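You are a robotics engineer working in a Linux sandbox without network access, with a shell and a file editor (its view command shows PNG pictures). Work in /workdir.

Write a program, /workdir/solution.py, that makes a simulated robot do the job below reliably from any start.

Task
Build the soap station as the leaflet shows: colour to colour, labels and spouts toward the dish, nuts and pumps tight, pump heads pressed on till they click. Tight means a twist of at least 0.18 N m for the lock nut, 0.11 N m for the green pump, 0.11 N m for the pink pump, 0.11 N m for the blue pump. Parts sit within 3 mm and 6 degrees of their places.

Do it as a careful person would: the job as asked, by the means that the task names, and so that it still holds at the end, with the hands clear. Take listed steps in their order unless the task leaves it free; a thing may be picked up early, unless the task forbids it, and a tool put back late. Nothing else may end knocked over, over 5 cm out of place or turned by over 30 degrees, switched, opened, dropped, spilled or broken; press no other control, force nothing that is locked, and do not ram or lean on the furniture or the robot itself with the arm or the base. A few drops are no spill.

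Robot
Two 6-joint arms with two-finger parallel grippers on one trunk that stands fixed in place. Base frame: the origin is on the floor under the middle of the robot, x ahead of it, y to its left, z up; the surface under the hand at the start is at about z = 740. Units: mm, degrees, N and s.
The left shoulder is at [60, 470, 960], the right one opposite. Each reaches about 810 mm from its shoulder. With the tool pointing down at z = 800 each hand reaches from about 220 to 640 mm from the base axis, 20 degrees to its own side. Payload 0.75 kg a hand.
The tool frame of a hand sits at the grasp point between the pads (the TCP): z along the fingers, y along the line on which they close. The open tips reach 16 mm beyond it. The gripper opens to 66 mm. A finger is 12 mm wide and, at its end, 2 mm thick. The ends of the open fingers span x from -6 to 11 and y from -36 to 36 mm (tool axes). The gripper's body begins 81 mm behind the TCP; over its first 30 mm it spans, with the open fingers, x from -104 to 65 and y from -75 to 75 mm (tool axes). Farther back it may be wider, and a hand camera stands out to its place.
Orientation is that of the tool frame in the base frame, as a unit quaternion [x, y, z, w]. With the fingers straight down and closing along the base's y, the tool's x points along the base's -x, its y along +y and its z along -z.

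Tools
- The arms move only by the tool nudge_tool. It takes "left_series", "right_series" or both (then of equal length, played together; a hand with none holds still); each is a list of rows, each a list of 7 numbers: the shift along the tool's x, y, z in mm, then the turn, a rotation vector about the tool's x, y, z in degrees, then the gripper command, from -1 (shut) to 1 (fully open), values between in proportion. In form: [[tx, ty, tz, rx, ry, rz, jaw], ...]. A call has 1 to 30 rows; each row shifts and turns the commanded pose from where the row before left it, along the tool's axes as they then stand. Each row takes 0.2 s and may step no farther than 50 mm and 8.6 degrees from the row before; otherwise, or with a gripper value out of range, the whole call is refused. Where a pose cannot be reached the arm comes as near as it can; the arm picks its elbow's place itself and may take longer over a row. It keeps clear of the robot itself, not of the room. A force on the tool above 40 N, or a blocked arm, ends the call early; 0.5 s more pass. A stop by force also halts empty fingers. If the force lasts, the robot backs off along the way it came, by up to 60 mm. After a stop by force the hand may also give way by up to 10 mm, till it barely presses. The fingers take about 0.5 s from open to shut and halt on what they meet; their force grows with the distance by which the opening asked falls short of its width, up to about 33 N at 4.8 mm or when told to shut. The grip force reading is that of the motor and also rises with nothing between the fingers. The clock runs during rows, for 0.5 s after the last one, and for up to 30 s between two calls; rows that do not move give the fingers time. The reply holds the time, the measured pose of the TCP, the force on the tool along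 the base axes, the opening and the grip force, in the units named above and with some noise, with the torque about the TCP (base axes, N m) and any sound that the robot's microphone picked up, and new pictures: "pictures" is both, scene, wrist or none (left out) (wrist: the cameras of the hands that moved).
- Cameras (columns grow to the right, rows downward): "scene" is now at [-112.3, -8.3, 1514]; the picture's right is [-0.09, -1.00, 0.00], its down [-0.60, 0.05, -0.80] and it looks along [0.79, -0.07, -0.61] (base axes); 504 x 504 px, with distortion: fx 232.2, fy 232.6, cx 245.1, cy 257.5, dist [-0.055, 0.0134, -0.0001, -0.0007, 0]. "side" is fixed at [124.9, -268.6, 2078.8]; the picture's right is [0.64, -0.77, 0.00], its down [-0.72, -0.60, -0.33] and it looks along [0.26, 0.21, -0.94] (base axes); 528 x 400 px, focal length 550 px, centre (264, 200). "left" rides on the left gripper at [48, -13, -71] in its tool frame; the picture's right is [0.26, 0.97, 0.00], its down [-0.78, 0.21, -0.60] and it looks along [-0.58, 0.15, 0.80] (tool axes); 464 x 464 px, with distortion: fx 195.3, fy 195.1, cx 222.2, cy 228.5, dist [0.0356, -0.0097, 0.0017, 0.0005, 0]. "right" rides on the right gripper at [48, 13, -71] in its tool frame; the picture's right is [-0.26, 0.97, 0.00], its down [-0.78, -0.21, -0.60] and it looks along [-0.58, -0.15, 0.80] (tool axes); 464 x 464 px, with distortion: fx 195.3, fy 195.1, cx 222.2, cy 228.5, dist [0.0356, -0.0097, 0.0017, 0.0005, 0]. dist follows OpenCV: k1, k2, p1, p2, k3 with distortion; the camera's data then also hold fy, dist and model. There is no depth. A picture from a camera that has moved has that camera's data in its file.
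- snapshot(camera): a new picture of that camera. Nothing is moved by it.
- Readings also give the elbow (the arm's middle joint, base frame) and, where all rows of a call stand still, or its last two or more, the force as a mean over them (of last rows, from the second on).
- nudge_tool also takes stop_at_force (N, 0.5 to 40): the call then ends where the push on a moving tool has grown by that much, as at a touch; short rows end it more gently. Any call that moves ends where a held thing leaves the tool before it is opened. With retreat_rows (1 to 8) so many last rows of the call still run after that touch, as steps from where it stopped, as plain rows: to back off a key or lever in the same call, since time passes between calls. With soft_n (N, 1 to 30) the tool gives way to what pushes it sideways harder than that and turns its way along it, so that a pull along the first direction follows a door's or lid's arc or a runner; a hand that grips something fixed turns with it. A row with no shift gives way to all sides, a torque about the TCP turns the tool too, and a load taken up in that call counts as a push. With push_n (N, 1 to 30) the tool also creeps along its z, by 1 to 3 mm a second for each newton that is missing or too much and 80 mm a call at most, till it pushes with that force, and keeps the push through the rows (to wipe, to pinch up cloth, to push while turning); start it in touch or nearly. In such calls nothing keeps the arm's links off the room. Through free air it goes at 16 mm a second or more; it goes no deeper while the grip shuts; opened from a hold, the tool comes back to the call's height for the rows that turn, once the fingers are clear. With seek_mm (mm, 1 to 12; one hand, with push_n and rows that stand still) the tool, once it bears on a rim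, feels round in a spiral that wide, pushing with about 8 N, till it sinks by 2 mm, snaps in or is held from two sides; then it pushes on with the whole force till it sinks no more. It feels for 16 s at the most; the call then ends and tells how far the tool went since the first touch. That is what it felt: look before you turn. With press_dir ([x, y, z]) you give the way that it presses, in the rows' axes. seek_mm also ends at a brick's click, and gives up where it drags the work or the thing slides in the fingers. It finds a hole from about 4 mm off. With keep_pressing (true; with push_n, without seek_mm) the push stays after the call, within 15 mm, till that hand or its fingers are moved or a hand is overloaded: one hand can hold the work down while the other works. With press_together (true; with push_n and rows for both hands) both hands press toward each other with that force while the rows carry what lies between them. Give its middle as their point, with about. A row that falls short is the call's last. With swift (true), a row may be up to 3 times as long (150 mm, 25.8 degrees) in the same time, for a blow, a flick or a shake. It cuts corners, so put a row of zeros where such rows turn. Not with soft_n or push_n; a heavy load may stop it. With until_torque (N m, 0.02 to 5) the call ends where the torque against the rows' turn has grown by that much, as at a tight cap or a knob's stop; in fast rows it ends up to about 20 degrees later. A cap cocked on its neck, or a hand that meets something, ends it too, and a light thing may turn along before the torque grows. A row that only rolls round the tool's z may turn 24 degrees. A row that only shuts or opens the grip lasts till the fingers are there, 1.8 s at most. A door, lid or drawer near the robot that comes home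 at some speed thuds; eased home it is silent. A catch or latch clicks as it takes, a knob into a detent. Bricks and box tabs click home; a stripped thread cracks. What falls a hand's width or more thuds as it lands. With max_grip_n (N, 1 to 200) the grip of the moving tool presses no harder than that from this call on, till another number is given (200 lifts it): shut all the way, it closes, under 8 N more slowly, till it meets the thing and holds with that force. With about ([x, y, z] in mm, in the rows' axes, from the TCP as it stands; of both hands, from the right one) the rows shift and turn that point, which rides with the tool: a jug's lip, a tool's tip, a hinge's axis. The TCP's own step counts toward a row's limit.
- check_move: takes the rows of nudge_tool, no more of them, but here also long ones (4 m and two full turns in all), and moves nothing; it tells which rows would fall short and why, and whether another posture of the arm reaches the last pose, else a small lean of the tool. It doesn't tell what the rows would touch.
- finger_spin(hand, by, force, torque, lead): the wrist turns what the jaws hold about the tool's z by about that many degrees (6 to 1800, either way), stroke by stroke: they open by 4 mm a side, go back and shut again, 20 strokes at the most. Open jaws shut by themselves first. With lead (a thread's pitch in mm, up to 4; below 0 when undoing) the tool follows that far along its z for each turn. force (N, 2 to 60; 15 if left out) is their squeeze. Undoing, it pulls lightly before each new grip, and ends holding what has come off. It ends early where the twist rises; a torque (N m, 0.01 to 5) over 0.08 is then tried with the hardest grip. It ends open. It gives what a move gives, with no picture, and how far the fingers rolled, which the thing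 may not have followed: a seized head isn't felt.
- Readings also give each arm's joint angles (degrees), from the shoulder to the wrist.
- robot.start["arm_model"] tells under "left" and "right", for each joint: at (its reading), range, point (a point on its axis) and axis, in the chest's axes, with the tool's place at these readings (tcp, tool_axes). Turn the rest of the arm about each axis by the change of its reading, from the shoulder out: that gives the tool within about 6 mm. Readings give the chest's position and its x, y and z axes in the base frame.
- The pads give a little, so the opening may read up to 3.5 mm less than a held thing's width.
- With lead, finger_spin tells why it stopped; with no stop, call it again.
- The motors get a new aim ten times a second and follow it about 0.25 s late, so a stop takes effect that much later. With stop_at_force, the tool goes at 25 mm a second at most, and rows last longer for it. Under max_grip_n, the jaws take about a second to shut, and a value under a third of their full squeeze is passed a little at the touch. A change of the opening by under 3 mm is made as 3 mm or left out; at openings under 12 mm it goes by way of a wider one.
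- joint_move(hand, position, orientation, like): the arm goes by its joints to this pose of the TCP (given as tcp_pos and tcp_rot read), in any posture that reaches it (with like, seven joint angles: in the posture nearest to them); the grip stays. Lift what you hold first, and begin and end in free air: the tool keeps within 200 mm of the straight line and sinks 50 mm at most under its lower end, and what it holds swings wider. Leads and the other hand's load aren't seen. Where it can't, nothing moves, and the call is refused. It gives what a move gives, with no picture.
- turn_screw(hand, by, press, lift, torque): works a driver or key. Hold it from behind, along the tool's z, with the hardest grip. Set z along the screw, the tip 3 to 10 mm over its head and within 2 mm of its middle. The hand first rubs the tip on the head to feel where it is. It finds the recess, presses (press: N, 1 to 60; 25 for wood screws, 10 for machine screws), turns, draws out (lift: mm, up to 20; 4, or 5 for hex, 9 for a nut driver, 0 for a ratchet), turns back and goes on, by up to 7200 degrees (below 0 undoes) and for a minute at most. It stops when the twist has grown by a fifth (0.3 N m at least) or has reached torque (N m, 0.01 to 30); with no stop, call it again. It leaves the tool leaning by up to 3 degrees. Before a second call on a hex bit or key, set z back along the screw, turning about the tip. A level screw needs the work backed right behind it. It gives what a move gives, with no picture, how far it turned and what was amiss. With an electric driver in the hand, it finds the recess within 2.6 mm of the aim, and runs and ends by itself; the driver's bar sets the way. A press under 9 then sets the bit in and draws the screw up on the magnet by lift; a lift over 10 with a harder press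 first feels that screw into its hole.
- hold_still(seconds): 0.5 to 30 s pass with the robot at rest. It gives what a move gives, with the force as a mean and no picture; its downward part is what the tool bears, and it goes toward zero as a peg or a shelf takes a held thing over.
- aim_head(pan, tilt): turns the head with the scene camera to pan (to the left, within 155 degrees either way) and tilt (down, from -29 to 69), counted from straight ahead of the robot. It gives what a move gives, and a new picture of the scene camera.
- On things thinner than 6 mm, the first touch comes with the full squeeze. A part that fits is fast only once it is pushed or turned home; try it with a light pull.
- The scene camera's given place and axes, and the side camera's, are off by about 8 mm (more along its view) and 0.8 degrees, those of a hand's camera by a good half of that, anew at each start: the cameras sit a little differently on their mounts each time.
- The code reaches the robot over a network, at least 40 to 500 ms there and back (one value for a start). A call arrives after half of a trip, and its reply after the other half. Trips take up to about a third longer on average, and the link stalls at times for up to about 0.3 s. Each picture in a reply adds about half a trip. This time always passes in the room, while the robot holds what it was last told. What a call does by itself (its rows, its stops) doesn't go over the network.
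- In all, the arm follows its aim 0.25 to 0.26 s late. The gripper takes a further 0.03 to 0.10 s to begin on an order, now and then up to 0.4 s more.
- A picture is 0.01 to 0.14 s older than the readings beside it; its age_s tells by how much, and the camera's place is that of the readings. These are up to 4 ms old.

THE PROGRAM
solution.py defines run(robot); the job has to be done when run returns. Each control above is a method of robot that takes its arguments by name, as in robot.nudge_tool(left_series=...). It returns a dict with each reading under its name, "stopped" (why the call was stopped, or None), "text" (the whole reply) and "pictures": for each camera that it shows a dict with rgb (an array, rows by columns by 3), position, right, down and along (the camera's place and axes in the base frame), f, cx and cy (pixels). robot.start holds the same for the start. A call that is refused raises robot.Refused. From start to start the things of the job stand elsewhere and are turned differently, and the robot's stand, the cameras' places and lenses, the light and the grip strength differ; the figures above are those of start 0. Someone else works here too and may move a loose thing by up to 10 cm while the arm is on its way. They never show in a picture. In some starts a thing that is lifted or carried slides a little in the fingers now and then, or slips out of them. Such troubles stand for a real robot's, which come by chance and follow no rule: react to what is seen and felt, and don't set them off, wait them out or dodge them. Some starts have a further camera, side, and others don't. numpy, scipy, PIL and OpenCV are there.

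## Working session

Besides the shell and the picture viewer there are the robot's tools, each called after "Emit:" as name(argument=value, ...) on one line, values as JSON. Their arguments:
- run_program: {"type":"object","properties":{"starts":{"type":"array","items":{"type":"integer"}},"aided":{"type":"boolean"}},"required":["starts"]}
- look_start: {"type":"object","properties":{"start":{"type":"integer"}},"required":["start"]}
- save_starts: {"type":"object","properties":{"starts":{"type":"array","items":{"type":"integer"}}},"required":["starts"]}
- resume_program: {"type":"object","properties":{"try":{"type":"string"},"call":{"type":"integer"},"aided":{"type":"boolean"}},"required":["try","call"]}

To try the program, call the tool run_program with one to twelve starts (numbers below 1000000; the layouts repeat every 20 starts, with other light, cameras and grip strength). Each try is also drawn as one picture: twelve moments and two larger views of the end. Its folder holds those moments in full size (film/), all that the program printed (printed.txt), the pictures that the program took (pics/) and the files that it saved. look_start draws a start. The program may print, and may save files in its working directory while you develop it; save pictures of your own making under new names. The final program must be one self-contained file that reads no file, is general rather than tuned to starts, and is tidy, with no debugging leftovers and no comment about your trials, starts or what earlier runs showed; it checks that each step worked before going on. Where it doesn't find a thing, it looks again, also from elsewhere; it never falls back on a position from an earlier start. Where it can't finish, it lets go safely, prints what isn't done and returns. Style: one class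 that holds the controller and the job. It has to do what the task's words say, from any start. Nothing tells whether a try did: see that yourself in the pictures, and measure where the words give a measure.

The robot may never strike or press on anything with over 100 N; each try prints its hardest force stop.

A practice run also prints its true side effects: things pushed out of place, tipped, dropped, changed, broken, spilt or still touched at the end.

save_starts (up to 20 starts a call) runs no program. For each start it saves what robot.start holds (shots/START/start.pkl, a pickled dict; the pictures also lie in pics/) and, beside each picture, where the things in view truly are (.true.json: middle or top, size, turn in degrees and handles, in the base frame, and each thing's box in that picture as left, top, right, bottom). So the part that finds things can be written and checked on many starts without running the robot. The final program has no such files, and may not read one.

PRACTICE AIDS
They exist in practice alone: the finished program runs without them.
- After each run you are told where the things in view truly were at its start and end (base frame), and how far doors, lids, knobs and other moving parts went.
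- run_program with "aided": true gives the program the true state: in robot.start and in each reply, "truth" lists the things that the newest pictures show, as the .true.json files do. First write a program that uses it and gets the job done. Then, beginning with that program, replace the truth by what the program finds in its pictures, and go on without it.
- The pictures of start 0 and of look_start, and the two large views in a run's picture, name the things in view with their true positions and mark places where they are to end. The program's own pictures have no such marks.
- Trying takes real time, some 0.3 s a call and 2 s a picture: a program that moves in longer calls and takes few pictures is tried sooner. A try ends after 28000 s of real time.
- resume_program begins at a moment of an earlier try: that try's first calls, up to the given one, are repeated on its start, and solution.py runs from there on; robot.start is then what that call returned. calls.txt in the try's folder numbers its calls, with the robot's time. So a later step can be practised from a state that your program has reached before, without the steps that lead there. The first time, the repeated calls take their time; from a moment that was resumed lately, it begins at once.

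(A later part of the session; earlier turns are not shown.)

```bash
cd /workdir && cat src/d_arm.py src/f_handle.py
```

```text
# ---------------------------------------------------------------- what an arm can do

JOINT_LOW, JOINT_HIGH = np.array([-120, -30, 18, -100, 12, -168]), np.array([120, 78, 150, 100, 122, 168])
STIFFNESS = np.array([43, 265, 227, 10.4, 37, 10.4]) * 1000 * RAD * RAD  # N mm of work per square degree
ARM_ERRORS = (0.6, 0.4, 0.4, 2.2, 2.2, 2.2, 4.5, 4.5, 7, 0.5, 0.5, 0.5, 5, 5, 6, 0.3, 0.3, 0.3)  # joints, camera, shoulder
STROKE, TORQUE_NOISE, UPRIGHT, DETOUR = 290.0, 0.035, np.eye(4), 8.0
FINGERS = {side: finger_model(side) for side in (-1, 1)}
PALM = shape([np.zeros((0, 21))], [box((-28, 28), (-78, 78), (-110, -64)), box((-108, -20), (-29, 29), (-138, -79)),
                                   box((20, 68), (-29, 29), (-94, -58)), box((-38, 38), (-38, 38), (-225, -105))])
PLINTH = np.array([(190, y, z) for y in range(-600, 600, 5) for z in (810, 835)])  # the front edge of the robot's own stand
FOREARM_BODY = shape([np.zeros((0, 21))], [cylinder(0, 0, (-FOREARM, 30), 42)])


def sag(q):
    """How far the joints come to rest beyond their aims under the arm's weight."""
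    return np.array([0, 0.45 + 1.2 * np.sin(q[1] * RAD), 0.55, 0, 0, 0])


def friction(q):
    """How far an aim has to lead before its joint moves."""
    return np.array([0.26, 0.4 + 0.5 * np.sin(q[1] * RAD), 0.42, 0.1, 0.13, 0.25])


def effort(q):
    """How awkward a posture is; infinite beyond the joints' limits."""
    room = np.minimum(q - JOINT_LOW, JOINT_HIGH - q)
    cost = (np.maximum(1 - room / (10, 10, 27, 60, 25, 30), 0) ** 2) @ (1, 1, 6, 2, 2, 2) + np.abs(q[..., 5]) / 300
    return np.where(room.min(-1) < 0, np.inf, cost + np.maximum(30 - q[..., 2], 0) ** 2 / 12)


def pointing(point, yaw, tilt=0.0, lean=0.0):
    """The tool at a point, fingers down, its camera looking toward yaw, its fingers tilted that way too."""
    return upright(*point, yaw) @ turn(X, lean) @ turn(Y, 180 - tilt)


def pinch(point, yaw, tilt=0.0):
    """The tool's pose for holding with the ends of the pads, the fingertips reaching down to a point."""
    rise = 6 * abs(np.cos(tilt * RAD)) + 9.8 * max(np.sin(tilt * RAD), 0)
    return pointing(point + rise * Z, yaw, tilt) @ shift(z=6 - TIP)


def withdrawn(tool, height):
    """A tool pose moved back from a grip: upward, as nearly as the plane between the fingers allows."""
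    return shift(*height * unit(Z - tool[:3, 1] * tool[2, 1])) @ tool


def fingers_at(width):
    return [(model, shift(y=side * width / 2)) for side, model in FINGERS.items()]


def hand_at(tool, width):
    return [(model, tool @ pose) for model, pose in fingers_at(width)] + [(PALM, tool)]


def eased(steps):
    """The shares of a way after each row, with a gentle start and end."""
    sizes = np.r_[0.4, np.ones(max(int(np.ceil(steps - 0.8)), 0)), 0.4] if steps > 0.4 else np.ones(1)
    return np.cumsum(sizes) / sizes.sum()


def gap_to(points, bodies, limit):
    """The least distance, up to limit, between points and bodies, given as (model, pose)."""
    for model, pose in bodies:
        ends = place(pose, model.corners)
        near = points[points[:, 2] > ends[:, 2].min() - limit]
        near = near[((near > ends.min(0) - limit) & (near < ends.max(0) + limit)).all(1)]
        if len(near):
            limit = min(limit, distances(model.planes, place(inv(pose), near)).min())
        if limit < -5:
            break
    return limit


def crowding(tool, width, points, least=0.0):
    """How near the hand comes to these points on its way down to a tool pose; infinite if nearer than least."""
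    gap = gap_to(points, [body for z in (0, 15, 40, 70) for body in hand_at(withdrawn(tool, z), width + 8)], 6)
    return np.inf if gap < least else 3 * (1 - gap / 6) ** 2


def apart(first, second):
    """How far the stand's feet lie apart at two of its poses."""
    return norm((place(first, STAND_FEET) - place(second, STAND_FEET))[:, :2], axis=1).max()


def grips(width, low, yaws, at=(0, 0), tilts=range(-40, 51, 10), cost=0.0):
    """Ways to hold a thing, in its frame: across this width, with the fingertips low mm above its foot."""
    return [Record(pose=pinch(np.array([*at, low]), yaw, tilt), width=width, tilt=tilt, cost=cost) for yaw in yaws for tilt in tilts]


def long_grips(width, low):
    return [grip for x in (0, -30, 30) for grip in grips(width, low, LENGTHWISE, (x, 0), cost=abs(x) / 30)]


def handling(lift, entry, ways, poses=(UPRIGHT,), rest=0.0, twist=0.0, travel=0.0, makeshifts=(), plain=0.52):
    """lift: the rise that frees a thing; entry and rest: how far above its seat it meets its opening and comes to lie;
    poses: how it may stand or lie on a floor; twist and travel: what its thread takes;
    makeshifts: grips that serve only to move it to a better place; plain: the share of its outline that must show."""
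    play = (0.4, 0.4, 2.5, 0.3, 0.3, 0.5) if twist else (0.8, 0.8, 2.5, 1.5, 1.5, 2) if rest else (1.2, 1.2, 0.4, 0.3, 0.3, 1.5)
    return Record(lift=lift, entry=entry, rest=rest, twist=twist, travel=travel, grips=ways, poses=poses,
                  makeshifts=makeshifts, plain=plain, play=play)


def lying(radius):
    return shift(z=radius) @ turn(Y, 90)


ROUND, LENGTHWISE, ANY_TILT = range(0, 360, 15), (0, 180), range(-120, 121, 10)
KINDS = {
    'dish': handling(30, 6, long_grips(44, 7.5), plain=0.68),
    'grid': handling(30, 11.8, long_grips(36, 12.5)),
    'bottle': handling(35, 20, grips(22, 88, ROUND, tilts=ANY_TILT), [UPRIGHT, lying(21.85)]),
    'bar': handling(40, 27.5, long_grips(37.8, 0), [UPRIGHT, shift(z=12)]),
    'nut': handling(30, 14, grips(24.6, 3, ROUND, tilts=ANY_TILT), [UPRIGHT, lying(12.3)], rest=7.7, twist=0.18, travel=2200),
    'pump': handling(95, 15.3, grips(30, 3, ROUND, tilts=ANY_TILT), [shift(z=74), lying(15)], rest=6, twist=0.11, travel=720,
                     makeshifts=grips(7.5, 23, ROUND, tilts=(70, 80, 90, -70, -80, -90), cost=2)),
    'head': handling(30, 11, grips(22.8, 3, (-120, -105, -90, -75, -60))
                     + grips(22.8, 3, (60, 75, 90, 105, 120), cost=0.5), rest=5.5),
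}


def kind_of(name):
    return None if name.endswith('tray') else next((KINDS[word] for word in name.split() if word in KINDS), None)


def leaflet_steps(pockets, pumps):
    """The leaflet's panels, each a list of steps, with seats in the stand's frame; hosts are what a thing goes onto.

    pockets tells where each colour goes, pumps in which order the pumps are taken.
    """
    def step(action, name, x, y, z, *hosts):
        return Record(action=action, name=name, seat=shift(x, y, z), hosts=hosts, costs=None, stuck=False, tries=0, checked=False)

    return [[step('put', 'dish', 0, -34, 12)],
            [step('put', 'grid', 0, -34, 16, 'dish')],
            [step('put', colour + ' bottle', x, ROW, 12) for colour, x in pockets.items()],
            [step('put', 'bar', 0, ROW, 97, *(colour + ' bottle' for colour in pockets))],
            [step(action, f'nut {k + 1}', x, ROW, BAR_TOP) for action in ('put', 'screw') for k, x in enumerate(POSTS)],
            [step(action, colour + ' pump', pockets[colour], ROW, 109, colour + ' bottle') for colour in pumps for action in ('put', 'screw')],
            [step(action, colour + ' head', x, ROW, 136, colour + ' pump') for colour, x in pockets.items() for action in ('put', 'press')]]
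    # ------------------------------------------------------------ choosing a grip

    def awkwardness(self, arm, tools, lift):
        """For an array of tool poses: how hard it is to be there and lift mm higher."""
        usable, cost = (np.abs(tools[..., 2, 1]) < 0.6) & (tools[..., 2, 2] < -0.6), np.full(tools.shape[:-2], np.inf)
        tools = tools[usable]
        cost[usable] = np.maximum(*(effort(self.joints_for(arm, shift(z=z) @ tools)) for z in (0, lift)))
        cost[usable] += 2.1 * (1 + tools[:, 2, 2]) + 3 * tools[:, 2, 1] ** 2
        return cost

    def hindrance(self, arm, tool, width, points):
        """How much other things are in the way of hand and arm at a tool pose."""
        touches = self.clearance(arm, self.joints_for(arm, tool), points, width + 4, limit=1) < -0.5
        return np.inf if touches else crowding(tool, width, points, -1.5)

    @staticmethod
    def headroom(thing):
        """How high over its seat a thing is brought before it goes in."""
        return thing.kind.entry + 20 - thing.model.corners[:, 2].min()

    def plan(self, thing, start, goals, arms, choice=None):
        """The best arm, grip and goal for taking a thing from the start pose (None: the hand) to one of the goals."""
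        kind, points, known = thing.kind, self.obstacles(thing), {}
        choice = choice or kind.grips
        poses, own = np.array([grip.pose for grip in choice]), np.array([grip.cost for grip in choice])
        costs = np.array([own + (0 if start is None else self.awkwardness(arm, start @ poses, kind.lift))
                          + self.awkwardness(arm, np.array(goals)[:, None] @ poses, self.headroom(thing)) for arm in arms])
        best = Record(cost=np.inf)
        for index in np.argsort(costs, None):
            a, s, g = np.unravel_index(index, costs.shape)
            cost = costs[a, s, g]
            if cost >= best.cost:
                break
            for tool in (pose @ poses[g] for pose in (start, goals[s]) if pose is not None):
                key = a, (tool.round(2) + 0.0).tobytes()
                if key not in known and cost < best.cost:
                    known[key] = self.hindrance(arms[a], tool, choice[g].width, points)
                cost += known.get(key, 0)
            if cost < best.cost:
                best = Record(cost=cost, arm=arms[a], grip=choice[g], goal=goals[s])
        return best

    # ------------------------------------------------------------ taking and putting

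    def miss(self, arm, goal):
        """How far the fingertips, or the foot of what they hold, lie to the side of where they would at goal."""
        points = np.array([(0, -20, TIP), (0, 20, TIP)])
        if arm.held:
            corners = arm.held.model.corners
            points = place(arm.held.pose, corners[corners[:, 2] < corners[:, 2].min() + 1])
        return norm((place(self.pose_of(arm), points) - place(goal, points))[:, :2], axis=1).max()

    def trim(self, arm, goal, point):
        """The joint angles that take out a small error at a point of the tool with the wrist alone."""
        tool = self.pose_of(arm)
        there = shift(*-place(tool, point))
        motion = adjoint(there @ arm.base) @ jacobian(ORIGIN, arm.q + arm.offset)
        error = untwist(there @ goal @ inv(there @ tool))
        rows = np.diag([1, 1, 0, 0.3, 0.3, 1])
        return arm.q + np.r_[0, 0, 0, np.linalg.lstsq(rows @ motion[:, 3:], rows @ error, rcond=None)[0]]

    def steer(self, arm, goal, watch, point=TIP * Z, tolerance=0.6, tries=4):
        """Brings the tool to goal(), which follows the estimate, looking at the watched things after each move."""
        for _ in range(tries):
            error = untwist(inv(self.pose_of(arm) @ shift(*point)) @ goal() @ shift(*point))
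            if norm(error[:3]) > 2.5 or norm(error[3:]) > 1.5:
                self.slide(arm, goal(), 15)
            view = self.follow(arm, [self.trim(arm, goal(), point)], look=True)
            fits = self.watch(view, *watch)
            if self.miss(arm, goal()) < tolerance:
                break
        return fits

    def lower(self, arm, depth, pace=6.0, push=None):
        """Goes straight down, and tells how far it fell short."""
        goal = shift(z=-depth) @ self.pose_of(arm)
        self.slide(arm, goal, pace, push=None if push is None else -push * Z)
        return self.pose_of(arm)[2, 3] - goal[2, 3]

    def grasp(self, arm, thing, grip):
        """Grips a thing where it is, and tells its pose in the hand."""
        def above(height):
            return withdrawn(self.pose_of(thing) @ grip.pose, height)

        def height():
            return self.pose_of(arm)[2, 3] - above(0)[2, 3]

        tip, points = place(above(0), TIP * Z), self.obstacles()
        clear = np.clip(points[norm((points - tip)[:, :2], axis=1) < 45, 2].max() - tip[2] + 8, 20, 90)
        arm.jaw = float(min((grip.width + 20) / 33 - 1, 1))
        view = self.travel(arm, above(clear + 25), look=True)
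        if not self.see(view, thing, thing.least).good:
            raise Trouble(f'the {thing.name} is not where it was')
        if not self.steer(arm, lambda: above(clear), [thing], tolerance=1.5)[0].good:
            raise Trouble(f'the {thing.name} has moved')
        spare = gap_to(self.obstacles(thing), hand_at(above(0), grip.width), 14)
        self.set_jaws(arm, grip.width + np.clip(1.3 * spare, 7, 18))
        self.steer(arm, lambda: above(0), [thing], tolerance=1.0, tries=2)
        if abs(height()) > 1:
            self.lower(arm, height())
        self.set_jaws(arm, 0)
        note('gripped', thing.name, arm.width, 'of', grip.width, untwist(inv(self.pose_of(arm)) @ above(0)))
        if not -4.5 < arm.width - grip.width < 2:
            raise Trouble(f'the {thing.name} is not in the fingers')
        slip = untwist(inv(self.pose_of(arm)) @ above(0)) * (1, 0, 1, 0, 1, 0)
        return twist(slip) @ inv(grip.pose)

    def take(self, arm, thing, grip):
        held, thing.origin = self.grasp(arm, thing, grip), self.pose_of(thing)
        self.assume(thing, arm, held, (0.5, 0.3, 0.4, 0.6, 0.8, 1.2), grip.pose)
        self.loosen(arm.slot[:6], 0.05)
        arm.held, arm.span = thing, arm.width
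        self.see(self.lift(arm), thing)

    def lift(self, arm):
        """Raises the held thing from its place, first drawing it out from under whatever lies over it."""
        thing, tool = arm.held, self.pose_of(arm)
        points, load = self.obstacles(thing), (thing.model, thing.pose)

        def room(aside):
            way = [aside * share + 8 * Z for share in (0.3, 0.6, 1)] + [aside + z * Z for z in range(25, 100, 15)]
            gaps = [self.clearance(arm, self.joints_for(arm, shift(*move) @ tool), points, arm.width, load, 8) for move in way]
            return min(gaps) + np.mean(gaps) - norm(aside) / 100

        if self.pose_of(thing)[2, 2] < 0.7:
            aside = max([ORIGIN] + [heading(yaw) * far for far in (35, 70) for yaw in range(0, 360, 30)], key=room)
            note('lift', aside, room(aside))
            self.slide(arm, shift(z=10) @ tool, 6)
            tool = shift(*aside) @ tool
            self.slide(arm, shift(z=10) @ tool, 10)
        return self.slide(arm, shift(z=thing.kind.lift) @ tool, 12, look=True)

    def release(self, arm, parent, pose, sigmas):
        """Opens the fingers and draws the hand up, clear of the thing."""
        thing = arm.held
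        self.assume(thing, parent, pose, sigmas)
        arm.held = None
        self.set_jaws(arm, arm.width + 12)
        return self.slide(arm, shift(z=40) @ self.pose_of(arm), 12, look=True)

    def sink(self, arm, goal, point, depth):
        """One step down that may meet something, the wrist first taking out the sideways error."""
        trimmed = self.trim(arm, goal, point)
        below = self.tool_at(arm, trimmed)
        below[2, 3] = self.pose_of(arm)[2, 3] - depth
        self.follow(arm, [trimmed, *self.line(arm, self.tool_at(arm, trimmed), below, 3)], push=ORIGIN)

    def seek(self, arm):
        """Lets the hand feel round for the opening."""
        down = [float(v) for v in inv(self.pose_of(arm))[:3, :3] @ -Z]
        self.play(arm, [arm.aim], may_stop=True, push_n=5, seek_mm=4, press_dir=down)
        arm.aim = arm.q
        self.relax(arm)

    def insert(self, arm, above, watch):
        """Sets the held thing into its opening; above(height) is the tool's pose with it that high over its seat."""
        thing, kind = arm.held, arm.held.kind
        foot, inside = thing.pose[:3, 3], max(kind.entry - 9, (kind.entry + 3 * kind.rest) / 4)
        home = inside + 1 if kind.rest else min(kind.entry / 5, 2.5)

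        def offset():
            return place(self.pose_of(arm), foot) - place(above(0), foot)

        for attempt in range(4):
            aside = shift(*heading(137 * attempt) * 0.6 * attempt)
            self.steer(arm, lambda: aside @ above(kind.entry + 5), [*watch, thing], foot, tries=3)
            note('hover', self.off_seat(thing))
            stalls = 0
            while stalls < 3 and offset()[2] > inside:
                before = offset()[2]
                self.sink(arm, aside @ above(before), foot, 3.5)
                stalls += before - offset()[2] < 1.2
                note('sunk', self.off_seat(thing))
            for sought in range(3):
                leeway = 1.5 * (sought > 0) * (not kind.rest)
                if offset()[2] <= inside + 1 + leeway:
                    self.slide(arm, shift(*offset()[:2]) @ above(min(kind.rest, offset()[2])), 5, push=-2 * Z)
                    note('down', self.off_seat(thing))
                if offset()[2] <= home + leeway:
                    return
                if sought == 2 or sought and before - offset()[2] < 1:
                    break
                before = offset()[2]
                self.seek(arm)
                note('sought', self.off_seat(thing))
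            self.lower(arm, offset()[2] - kind.entry - 8)
        raise Trouble(f'the {thing.name} does not go in')
```

```bash
cd /workdir && cat src/g_fasten.py src/h_job.py
```

```text
    # ------------------------------------------------------------ screwing and pressing

    def accesses(self, points, action):
        """The ways in which the fingertips may come down on each of these points, tilted away from a shoulder."""
        most, usual = (6, 3) if action == 'screw' else (30, 15)
        for arm, tilt in itertools.product(self.arms, np.linspace(0, most, 5)):
            outward = np.tile(np.eye(4), (len(points), 1, 1))
            outward[:, :3, :3] = Rotation.from_rotvec(np.outer(bearing((points - arm.shoulder).T) * RAD, Z)).as_matrix()
            outward[:, :3, 3] = points
            tools = outward @ pointing(ORIGIN, 0, tilt) @ shift(z=-TIP)
            yield Record(arm=arm, tilt=tilt, tools=tools, cost=self.awkwardness(arm, tools, 10) + (tilt / usual) ** 2)

    def access(self, point, action):
        """The best arm for working down on a point, and its tool's pose, told from that point."""
        way = min(self.accesses(point[None], action), key=lambda way: way.cost[0])
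        if way.cost[0] == np.inf:
            raise Trouble('no arm reaches that far')
        self.make_room(way.arm)
        return way.arm, shift(*-point) @ way.tools[0]

    def roll(self, arm, angle, step=24.0, look=False, **options):
        """Turns the last joint alone; tells the torque that it then bears, and whether it was stopped."""
        count, aim = int(abs(angle) / step) + 1, arm.aim + angle * np.eye(6)[5]
        view = self.nudge(arm, [[0, 0, 0, 0, 0, float(angle / count), arm.jaw]] * count, look, **options)
        torque = -np.dot(self.reply[arm.name + '_ft_torque'], self.tcp(self.reply, arm.name)[:3, 2])
        stopped, arm.aim = self.reply['stopped'], arm.q if self.reply['stopped'] else aim
        if stopped:
            view = self.play(arm, [np.r_[aim[:5], arm.q[5]]], look)
        note('roll', arm.q[5].round(1), 'torque %.3f' % torque, arm.width)
        return Record(torque=torque * np.sign(angle), stopped=stopped, view=view)

    def screw(self, thing):
        """Runs a nut or pump down its thread by strokes of the wrist, and tightens it."""
        stand, kind = self.things['stand'], thing.kind
        arm, tool = self.access(place(self.pose_of(stand), (*thing.seat[:2, 3], BAR_TOP)), 'screw')
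        width, watch, frictions = kind.grips[0].width, [stand, self.things['bar'], thing], [0.11]
        push, met = 0, thing.turned > 0.8 * kind.travel

        def goal(height=0.0):
            axis = place(self.pose_of(stand), (*thing.pose[:2, 3], BAR_TOP + 12))
            pose = shift(*axis + height * Z) @ tool @ shift(z=8.5 - 0.25 * angle_between(tool[:3, 2], -Z))
            return pose @ turn(Z, -STROKE / 2 - self.joints_for(arm, pose)[5]) @ shift(x=-1)

        arm.jaw = (width + 13) / 33 - 1
        self.watch(self.travel(arm, goal(55), look=True), *watch)
        self.steer(arm, lambda: goal(32), watch, tolerance=1.5)
        for stroke in range(14):
            self.steer(arm, goal, watch, 8 * Z, tolerance=1.0, tries=3)
            self.level(arm, goal()[2, 3])
            self.set_jaws(arm, 0)
            note('stroke', stroke, arm.name, 'left', self.off_seat(thing)[:3], untwist(inv(goal()) @ self.pose_of(arm)), arm.width)
            if abs(arm.width - width + 1) > 3:
                raise Trouble(f'the {thing.name} is not in the fingers')
            if push:
                self.follow(arm, [arm.q], push=-push * Z)
            yaw = yaw_of(self.pose_of(stand))
            if met:
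                self.tighten(arm, thing, np.mean(frictions))
            if thing.twist < 0.5 * kind.twist and arm.width > 15:
                met = self.run_down(arm, thing, np.mean(frictions))
                if met:
                    self.tighten(arm, thing, np.mean(frictions))
            if push:
                self.relax(arm)
            self.set_jaws(arm, width + 13)
            self.loosen(thing.slot, (0, 0, 1.5, 0, 0, 0))
            thing.pose[2, 3] = thing.seat[2, 3] + kind.rest * max(1 - thing.turned / kind.travel, 0) * (thing.twist < 0.5 * kind.twist)
            if self.tight(thing):
                self.watch(self.slide(arm, shift(z=40) @ self.pose_of(arm), 12, look=True), *watch)
                return
            back = self.roll(arm, -STROKE / 2 - arm.q[5], look=True)
            frictions.append(back.torque)
            self.watch(back.view, stand)
            if abs(wrap(yaw_of(self.pose_of(stand)) - yaw)) > 4:
                push = min(push + 5, 10)
        raise Trouble(f'the {thing.name} does not get tight')

    def run_down(self, arm, thing, friction):
        """One stroke, slow and watched where the thread may end; tells whether it met resistance."""
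        stand = self.things['stand']
        yaw = yaw_of(self.pose_of(stand))
        while arm.q[5] < STROKE / 2 - 30:
            free, left, before = 0.8 * thing.kind.travel - thing.turned, STROKE / 2 - arm.q[5], arm.q[5]
            if free > 60:
                turned = self.roll(arm, min(free, left), 24, until_torque=0.07)
            else:
                turned = self.roll(arm, min(75, left), 10, look=True, until_torque=0.07)
                if not self.see(turned.view, stand).good or abs(wrap(yaw_of(self.pose_of(stand)) - yaw)) > 4:
                    turned.stopped = True
            thing.turned += arm.q[5] - before
            if turned.stopped or turned.torque > friction + 0.12:
                return True
        return False

    def tighten(self, arm, thing, friction):
        """Turns on by small steps while the twist rises, until it has clearly passed the one asked for."""
        twists = []
        while len(twists) < 12 and thing.twist <= thing.kind.twist + 0.04 and arm.q[5] < JOINT_HIGH[5] and arm.width > 15:
            twists.append(self.roll(arm, 2.5).torque - friction)
            surely = max(sum(twists[-count:]) / count - 2 * TORQUE_NOISE / np.sqrt(count) for count in (1, 2, 3))
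            thing.twist = max(thing.twist, surely if surely > 0.06 else 0)
            if len(twists) >= 5 and surely < 0.02:
                break
        note('twist', thing.name, thing.twist)

    @staticmethod
    def tight(thing):
        return thing.twist > thing.kind.twist + 0.02

    def level(self, arm, height):
        """Brings the tool to within a little of a height."""
        for _ in range(3):
            excess = self.pose_of(arm)[2, 3] - height
            if -1.5 < excess < 2.5:
                break
            self.lower(arm, excess - 0.5)

    def bear_down(self, arm, thing, clicks):
        """Pushes down ever harder until more than so many clicks have been heard."""
        aim = arm.aim
        for force in range(4, 33, 4):
            if self.clicks > clicks or self.reply['stopped']:
                break
            self.play(arm, [aim + self.strain(arm, arm.q, -share * Z) for share in (force - 2, force)], may_stop=True)
            note('press', force, place(inv(self.pose_of(self.things['stand'])), place(self.pose_of(arm), TIP * Z)), self.reply[arm.name + '_force'])
        self.relax(arm)
        thing.clicked = self.clicks > clicks

    def press(self, thing, again):
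        """Presses a head onto its pump with the shut fingers, until it clicks or, if pressed again, is found to be home."""
        stand = self.things['stand']
        watch = stand, self.things['bar'], thing

        def top():
            return place(self.pose_of(thing), thing.model.corners[:, 2].max() * Z)

        arm, tool = self.access(top(), 'press')
        arm.jaw = -1.0
        self.watch(self.travel(arm, shift(*top() + 30 * Z) @ tool, look=True), *watch)
        self.steer(arm, lambda: shift(*top() + 5 * Z) @ tool, watch, tolerance=1.0)
        clicks = self.clicks
        self.lower(arm, place(self.pose_of(arm), TIP * Z)[2] - top()[2], 3, 2)
        self.bear_down(arm, thing, clicks)
        rise = place(self.pose_of(arm), TIP * Z)[2] - place(self.pose_of(stand) @ thing.seat, thing.model.corners)[:, 2].max()
        thing.clicked |= again and rise < 0.5 * thing.kind.rest
        if thing.clicked:
            thing.pose[2, 3] = thing.seat[2, 3]
        self.watch(self.slide(arm, shift(z=30) @ self.pose_of(arm), 8, look=True), *watch)
        if not thing.clicked:
            raise Trouble(f'the {thing.name} does not click')
    # ------------------------------------------------------------ the job

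    def off_seat(self, thing, pose=None):
        return untwist(inv(self.pose_of(self.things['stand']) @ thing.seat) @ (self.pose_of(thing) if pose is None else pose))

    def sits(self, thing, pose):
        """Whether a thing at this pose lies in its place on the stand, or ready to be screwed or pressed down there."""
        off, kind = self.off_seat(thing, pose), thing.kind
        turned = abs(off[5]) if thing.model.period else 0
        rise = off[2] - kind.rest - 1.5 if kind.rest else off[2] + abs(off[4]) * RAD * thing.model.corners[:, 0].max()
        return norm(off[:2]) < (4 if kind.rest else 2.8) and rise < 3.2 and norm(off[3:5]) < 6 and turned < 5

    def free_spots(self, thing):
        """Poses in, between and just beside the trays in which a thing can rest with room round it."""
        points, spots = self.obstacles(thing), []
        rests = [rest for rest in thing.kind.poses if abs(place(rest, thing.model.corners)[:, 2].min()) < 1.5]
        low, high = sorted(tray.pose[1, 3] for tray in self.trays)
        for rest, _ in itertools.product(rests, range(1500)):
            x, y, yaw = self.rng.uniform((self.front + 40, low - 90, 0), (self.front + 260, high + 200, 360))
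            spot = upright(x, y, self.floor_at((x, y, TABLE)), yaw) @ rest
            if place(spot, thing.model.corners)[:, 0].min() > self.front + 15 and all(
                    gap_to(points, [(thing.model, shift(z=z) @ spot)], 14) >= 14 for z in (0, 35, 70)):
                spots.append(spot)
        if thing.parent is not None and thing.kind.lift < 50 and self.floor_at(thing.origin[:3, 3]) == TRAY_FLOOR:
            spots.append(thing.origin)
        if not spots:
            raise Trouble(f'there is no room for the {thing.name}')
        return np.array(spots)

    def plan_relay(self, thing, goals, arms, choice):
        """The best way to set a thing down, best in a tray, where it can be taken in a way that suits one of the goals."""
        kind, start, spots = thing.kind, None if thing.parent else self.pose_of(thing), self.free_spots(thing)
        first, second = (np.array([grip.pose for grip in ways]) for ways in (choice, kind.grips))
        there = [(0 if start is None else self.awkwardness(arm, start @ first, 30))
                 + self.awkwardness(arm, spots[:, None] @ first, 30) for arm in arms]
        onward = [self.awkwardness(arm, spots[:, None] @ second, kind.lift) + np.minimum(
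            self.awkwardness(arm, np.array(goals)[:, None] @ second, self.headroom(thing)).min(0),
            [15 + grip.tilt ** 2 / 400 for grip in kind.grips]) for arm in self.arms]
        outside = 1.5 * np.array([self.floor_at(spot[:3, 3]) == TABLE for spot in spots])
        hopes, way = np.min(there, (0, 2)) + np.minimum(np.min(onward, (0, 2)), 30) + outside, Record(cost=np.inf)
        for k in itertools.takewhile(lambda k: hopes[k] < way.cost - 0.5, np.argsort(hopes)[:40]):
            other = self.plan(thing, start, [spots[k]], arms, choice)
            if other.cost < way.cost:
                other.cost += outside[k] + min(self.plan(thing, spots[k], goals, self.arms).cost, 30)
            way = min(way, other, key=lambda way: way.cost)
        return way

    def relay(self, thing, way):
        """Carries a thing to a free spot and sets it down."""
        def above(height):
            return shift(z=height) @ way.goal @ inv(thing.pose)

        if way.cost == np.inf:
            raise Trouble(f'the {thing.name} cannot be moved to a better place')
        note('relay', thing.name, way.cost, way.arm.name, way.grip.tilt, untwist(way.goal))
        arm = self.fetch(thing, way)
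        self.see(self.travel(arm, above(30), look=True), thing)
        self.slide(arm, above(8), 8)
        self.lower(arm, (self.pose_of(arm) - above(0))[2, 3], 4, 2)
        self.see(self.release(arm, None, way.goal, (3, 3, 3, 3, 3, 3)), thing)
        self.inspect(thing)

    def fetch(self, thing, way):
        if not way.arm.held:
            self.make_room(way.arm)
            self.take(way.arm, thing, way.grip)
        return way.arm

    @staticmethod
    def present_grip(arm):
        return Record(pose=inv(arm.held.pose), width=arm.width, tilt=0, cost=0)

    def put(self, step):
        """Carries a thing to its seat on the stand, or else prepares for that."""
        stand, thing = self.things['stand'], self.things[step.name]
        goals = [self.pose_of(stand) @ step.seat @ turn(Z, yaw) for yaw in range(0, 360, thing.model.period or 15)]
        if thing.parent is None:
            arms, choice, lying = self.arms, [*thing.kind.grips, *thing.kind.makeshifts], thing.pose[2, 2] < 0.7
            way, bound = self.plan(thing, self.pose_of(thing), goals, arms), 4 if lying and step.tries < 4 else 2 * DETOUR
        else:
            arms, choice, lying = [thing.parent], [self.present_grip(thing.parent)], False
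            way, bound = self.plan(thing, None, goals, arms, choice), 0 if step.tries % 3 == 0 else np.inf
        if way.cost < bound:
            note('plan', thing.name, way.cost, way.arm.name, way.grip.tilt)
            thing.seat = inv(self.pose_of(stand)) @ way.goal
            self.seat(self.fetch(thing, way), [self.things[name] for name in step.hosts])
            return
        way = self.plan_relay(thing, goals, arms, choice)
        if way.cost < 30 or step.stuck or lying or thing.parent is not None:
            self.relay(thing, way)
            step.stuck, step.costs = False, None
        else:
            note('stuck', thing.name)
            step.stuck = True

    def seat(self, arm, hosts):
        """Brings the held thing over its seat, lowers it in and lets go."""
        stand, thing, kind = self.things['stand'], arm.held, arm.held.kind

        def above(height):
            offsets = [place(host.pose, host.model.corners[:, 2].max() * Z) - host.seat[:3, 3] for host in hosts]
            aside = np.mean(offsets or [ORIGIN], 0) * (1, 1, 0)
            return shift(z=height) @ self.pose_of(stand) @ shift(*aside) @ thing.seat @ inv(thing.pose)

        tube = -thing.model.corners[:, 2].min()
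        if self.watch(self.travel(arm, above(kind.entry + tube + 22), look=True), stand, *hosts, thing)[0].lost:
            raise Trouble('the stand is not where it was')
        if tube > 1:
            self.steer(arm, lambda: above(kind.entry + tube + 8), [stand, *hosts, thing], place(thing.pose, -tube * Z), 2)
            self.watch(self.slide(arm, above(kind.entry + tube - 25), 8, look=True), stand, *hosts, thing)
        clicks = self.clicks
        self.insert(arm, above, [stand, *hosts])
        if kind is KINDS['head']:
            self.bear_down(arm, thing, clicks)
        pose = inv(self.pose_of(stand)) @ above(0 if thing.clicked else kind.rest) @ thing.pose
        self.watch(self.release(arm, stand, pose, kind.play), stand, thing)
        note('left', self.off_seat(thing))

    def view_stand(self, count, *things):
        """Pictures of the stand and of these things on it, each with the stand's pose in it."""
        stand, views = self.things['stand'], []
        centre = place(self.pose_of(stand), 50 * Z)
        for view in self.look_round(self.nearest_arm(centre), centre, count, (230, 290)):
            fit = self.watch(view, stand, *things)[0]
            if fit.good:
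                views.append(Record(**vars(view), stand=fit.pose))
        if len(views) < 2:
            raise Trouble('the stand is not where it was')
        return views

    def confirm(self, thing, views=()):
        """Compares a thing's place on the stand with other poses; if it clearly lies elsewhere, it counts as loose."""
        for again in (False, True):
            views = [*views, *self.view_stand(5)] if again or not views else views
            for view in views:
                view.pose = self.pose_of(self.things['stand']) @ inv(view.stand)
            home = fit_views(views, thing.model, self.pose_of(thing), thing.kind.play, self.bodies(thing))
            rival = fit_freely(views, thing.model, home.pose, self.bodies(thing))
            best = rival if rival.share > home.share + 0.09 else home
            note('confirm', thing.name, 'share %.2f' % home.share, self.off_seat(thing, home.pose), 'share %.2f' % rival.share, self.off_seat(thing, rival.pose))
            if best.share > 0.45 and self.sits(thing, best.pose) or thing.twist or thing.clicked:
                return
        if best.share > thing.kind.plain:
            self.add_thing(thing.name, best.pose, (1, 1, 1, 1, 1, 2))
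        else:
            self.search(thing.name, self.add_thing(thing.name, best.pose, np.ones(6)).pose[:3, 3], views)

    def done(self, step):
        thing = self.things[step.name]
        return thing.parent is self.things['stand'] and {
            'put': True, 'screw': self.tight(thing), 'press': thing.clicked}[step.action]

    def pending(self):
        return [step for panel in self.panels for step in panel if not self.done(step)]

    def advance(self):
        """Works on the first step that is not done, with the stand where the arms reach best."""
        steps = self.pending()
        step, thing = steps[0], self.things[steps[0].name]
        stand = self.things['stand']
        astray = thing.parent is None and gap_to(place(thing.pose, thing.model.skin), [(stand.model, stand.pose)], 3) < 3
        goal = None if astray or any(arm.held for arm in self.arms) else self.best_place(steps)
        if goal is not None:
            self.shift_stand(goal)
        if step.action == 'put':
            self.put(step)
        elif step.action == 'screw':
            self.screw(thing)
        else:
            self.press(thing, step.tries > 2)

    def clear_hands(self):
        """After a mishap: opens the fingers that carry nothing, and raises the hands."""
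        for arm in self.arms:
            self.relax(arm)
            if arm.held and arm.width < arm.span - 5:
                self.add_thing(arm.held.name, self.pose_of(arm.held), np.ones(6))
                arm.held = None
            if not arm.held and arm.jaw == -1 and arm.width > 3:
                self.set_jaws(arm, arm.width + 12)
            if self.pose_of(arm)[2, 3] < 940:
                self.slide(arm, withdrawn(self.pose_of(arm), 50 + 45 * (arm.held is not None and arm.held.kind.lift > 50)), 10)

    def recover(self, step):
        """Finds out how things are after a step went wrong."""
        self.clear_hands()
        stand, thing = self.things['stand'], self.things[step.name]
        self.inspect(stand)
        if thing.parent is stand:
            self.confirm(thing)
        elif thing.parent is None:
            was, step.costs = thing.pose[:3, 3], None
            if norm(self.search(thing.name, was).pose[:3, 3] - was) < 5:
                thing.least = 0.36
        else:
            self.make_room(thing.parent)
            self.cov[np.ix_(thing.slot, thing.slot)] += 0.3 * self.slack(thing)
            for view in self.look_round(thing.parent, place(self.pose_of(stand), 22 * Z), 3):
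                self.watch(view, stand, thing)

    def review(self, panel):
        """Looks at what a panel of the leaflet has added, and takes up again what is amiss."""
        things = [self.things[step.name] for step in panel if step.action == 'put']
        views = self.view_stand(3, *things)
        for thing in things:
            self.confirm(thing, views)
            if thing.name.endswith('bottle') and thing.parent and self.labels(thing, views)[0] < -0.5:
                if self.labels(thing, views + self.view_stand(5)).argmax():
                    self.find_label(self.add_thing(thing.name, self.pose_of(thing), np.ones(6)), views)

    def assemble(self):
        for panel in self.panels:
            troubled, step = False, panel[0]
            while not all(step.checked for step in panel):
                step = step if troubled else next((step for step in panel if not self.done(step)), panel[-1])
                step.tries += 1
                if step.tries > 10:
                    raise Trouble(f'the {step.name} was tried too often')
                try:
                    if troubled:
                        self.recover(step)
                    elif not self.done(step):
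                        self.advance()
                    else:
                        self.review(panel)
                        for other in panel:
                            other.checked = self.done(other)
                    troubled = False
                    self.checkpoint(step.action + ' ' + step.name)
                except Trouble as trouble:
                    note('TROUBLE', trouble)
                    troubled = True

    def prepare(self):
        self.survey()
        pumps = sorted(COLOURS, key=lambda colour: self.things[colour + ' pump'].pose[2, 2] < 0.7)
        self.panels, self.places = leaflet_steps(self.pockets, pumps), self.stand_places()
        self.checkpoint('surveyed')

    def retire(self):
        """Sets down what a hand still holds, and takes the hands away from the work."""
        self.clear_hands()
        for arm in self.arms:
            if arm.held:
                self.relay(arm.held, self.plan_relay(arm.held, [arm.held.origin], [arm], [self.present_grip(arm)]))
        for arm in self.arms:
            self.park(arm)

    def work(self):
        for task in (self.prepare, self.assemble):
            try:
                task()
            except (Trouble, self.robot.Refused) as trouble:
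                print('Stopped:', trouble)
                break
        try:
            self.retire()
        except (Trouble, self.robot.Refused) as trouble:
            print('The hands could not be cleared:', trouble)
        left = ', '.join(f'{step.action} {step.name}' for step in self.pending()) if self.panels else 'all of the job'
        print(f'Not done: {left}.' if left else 'The soap station is built.')
```

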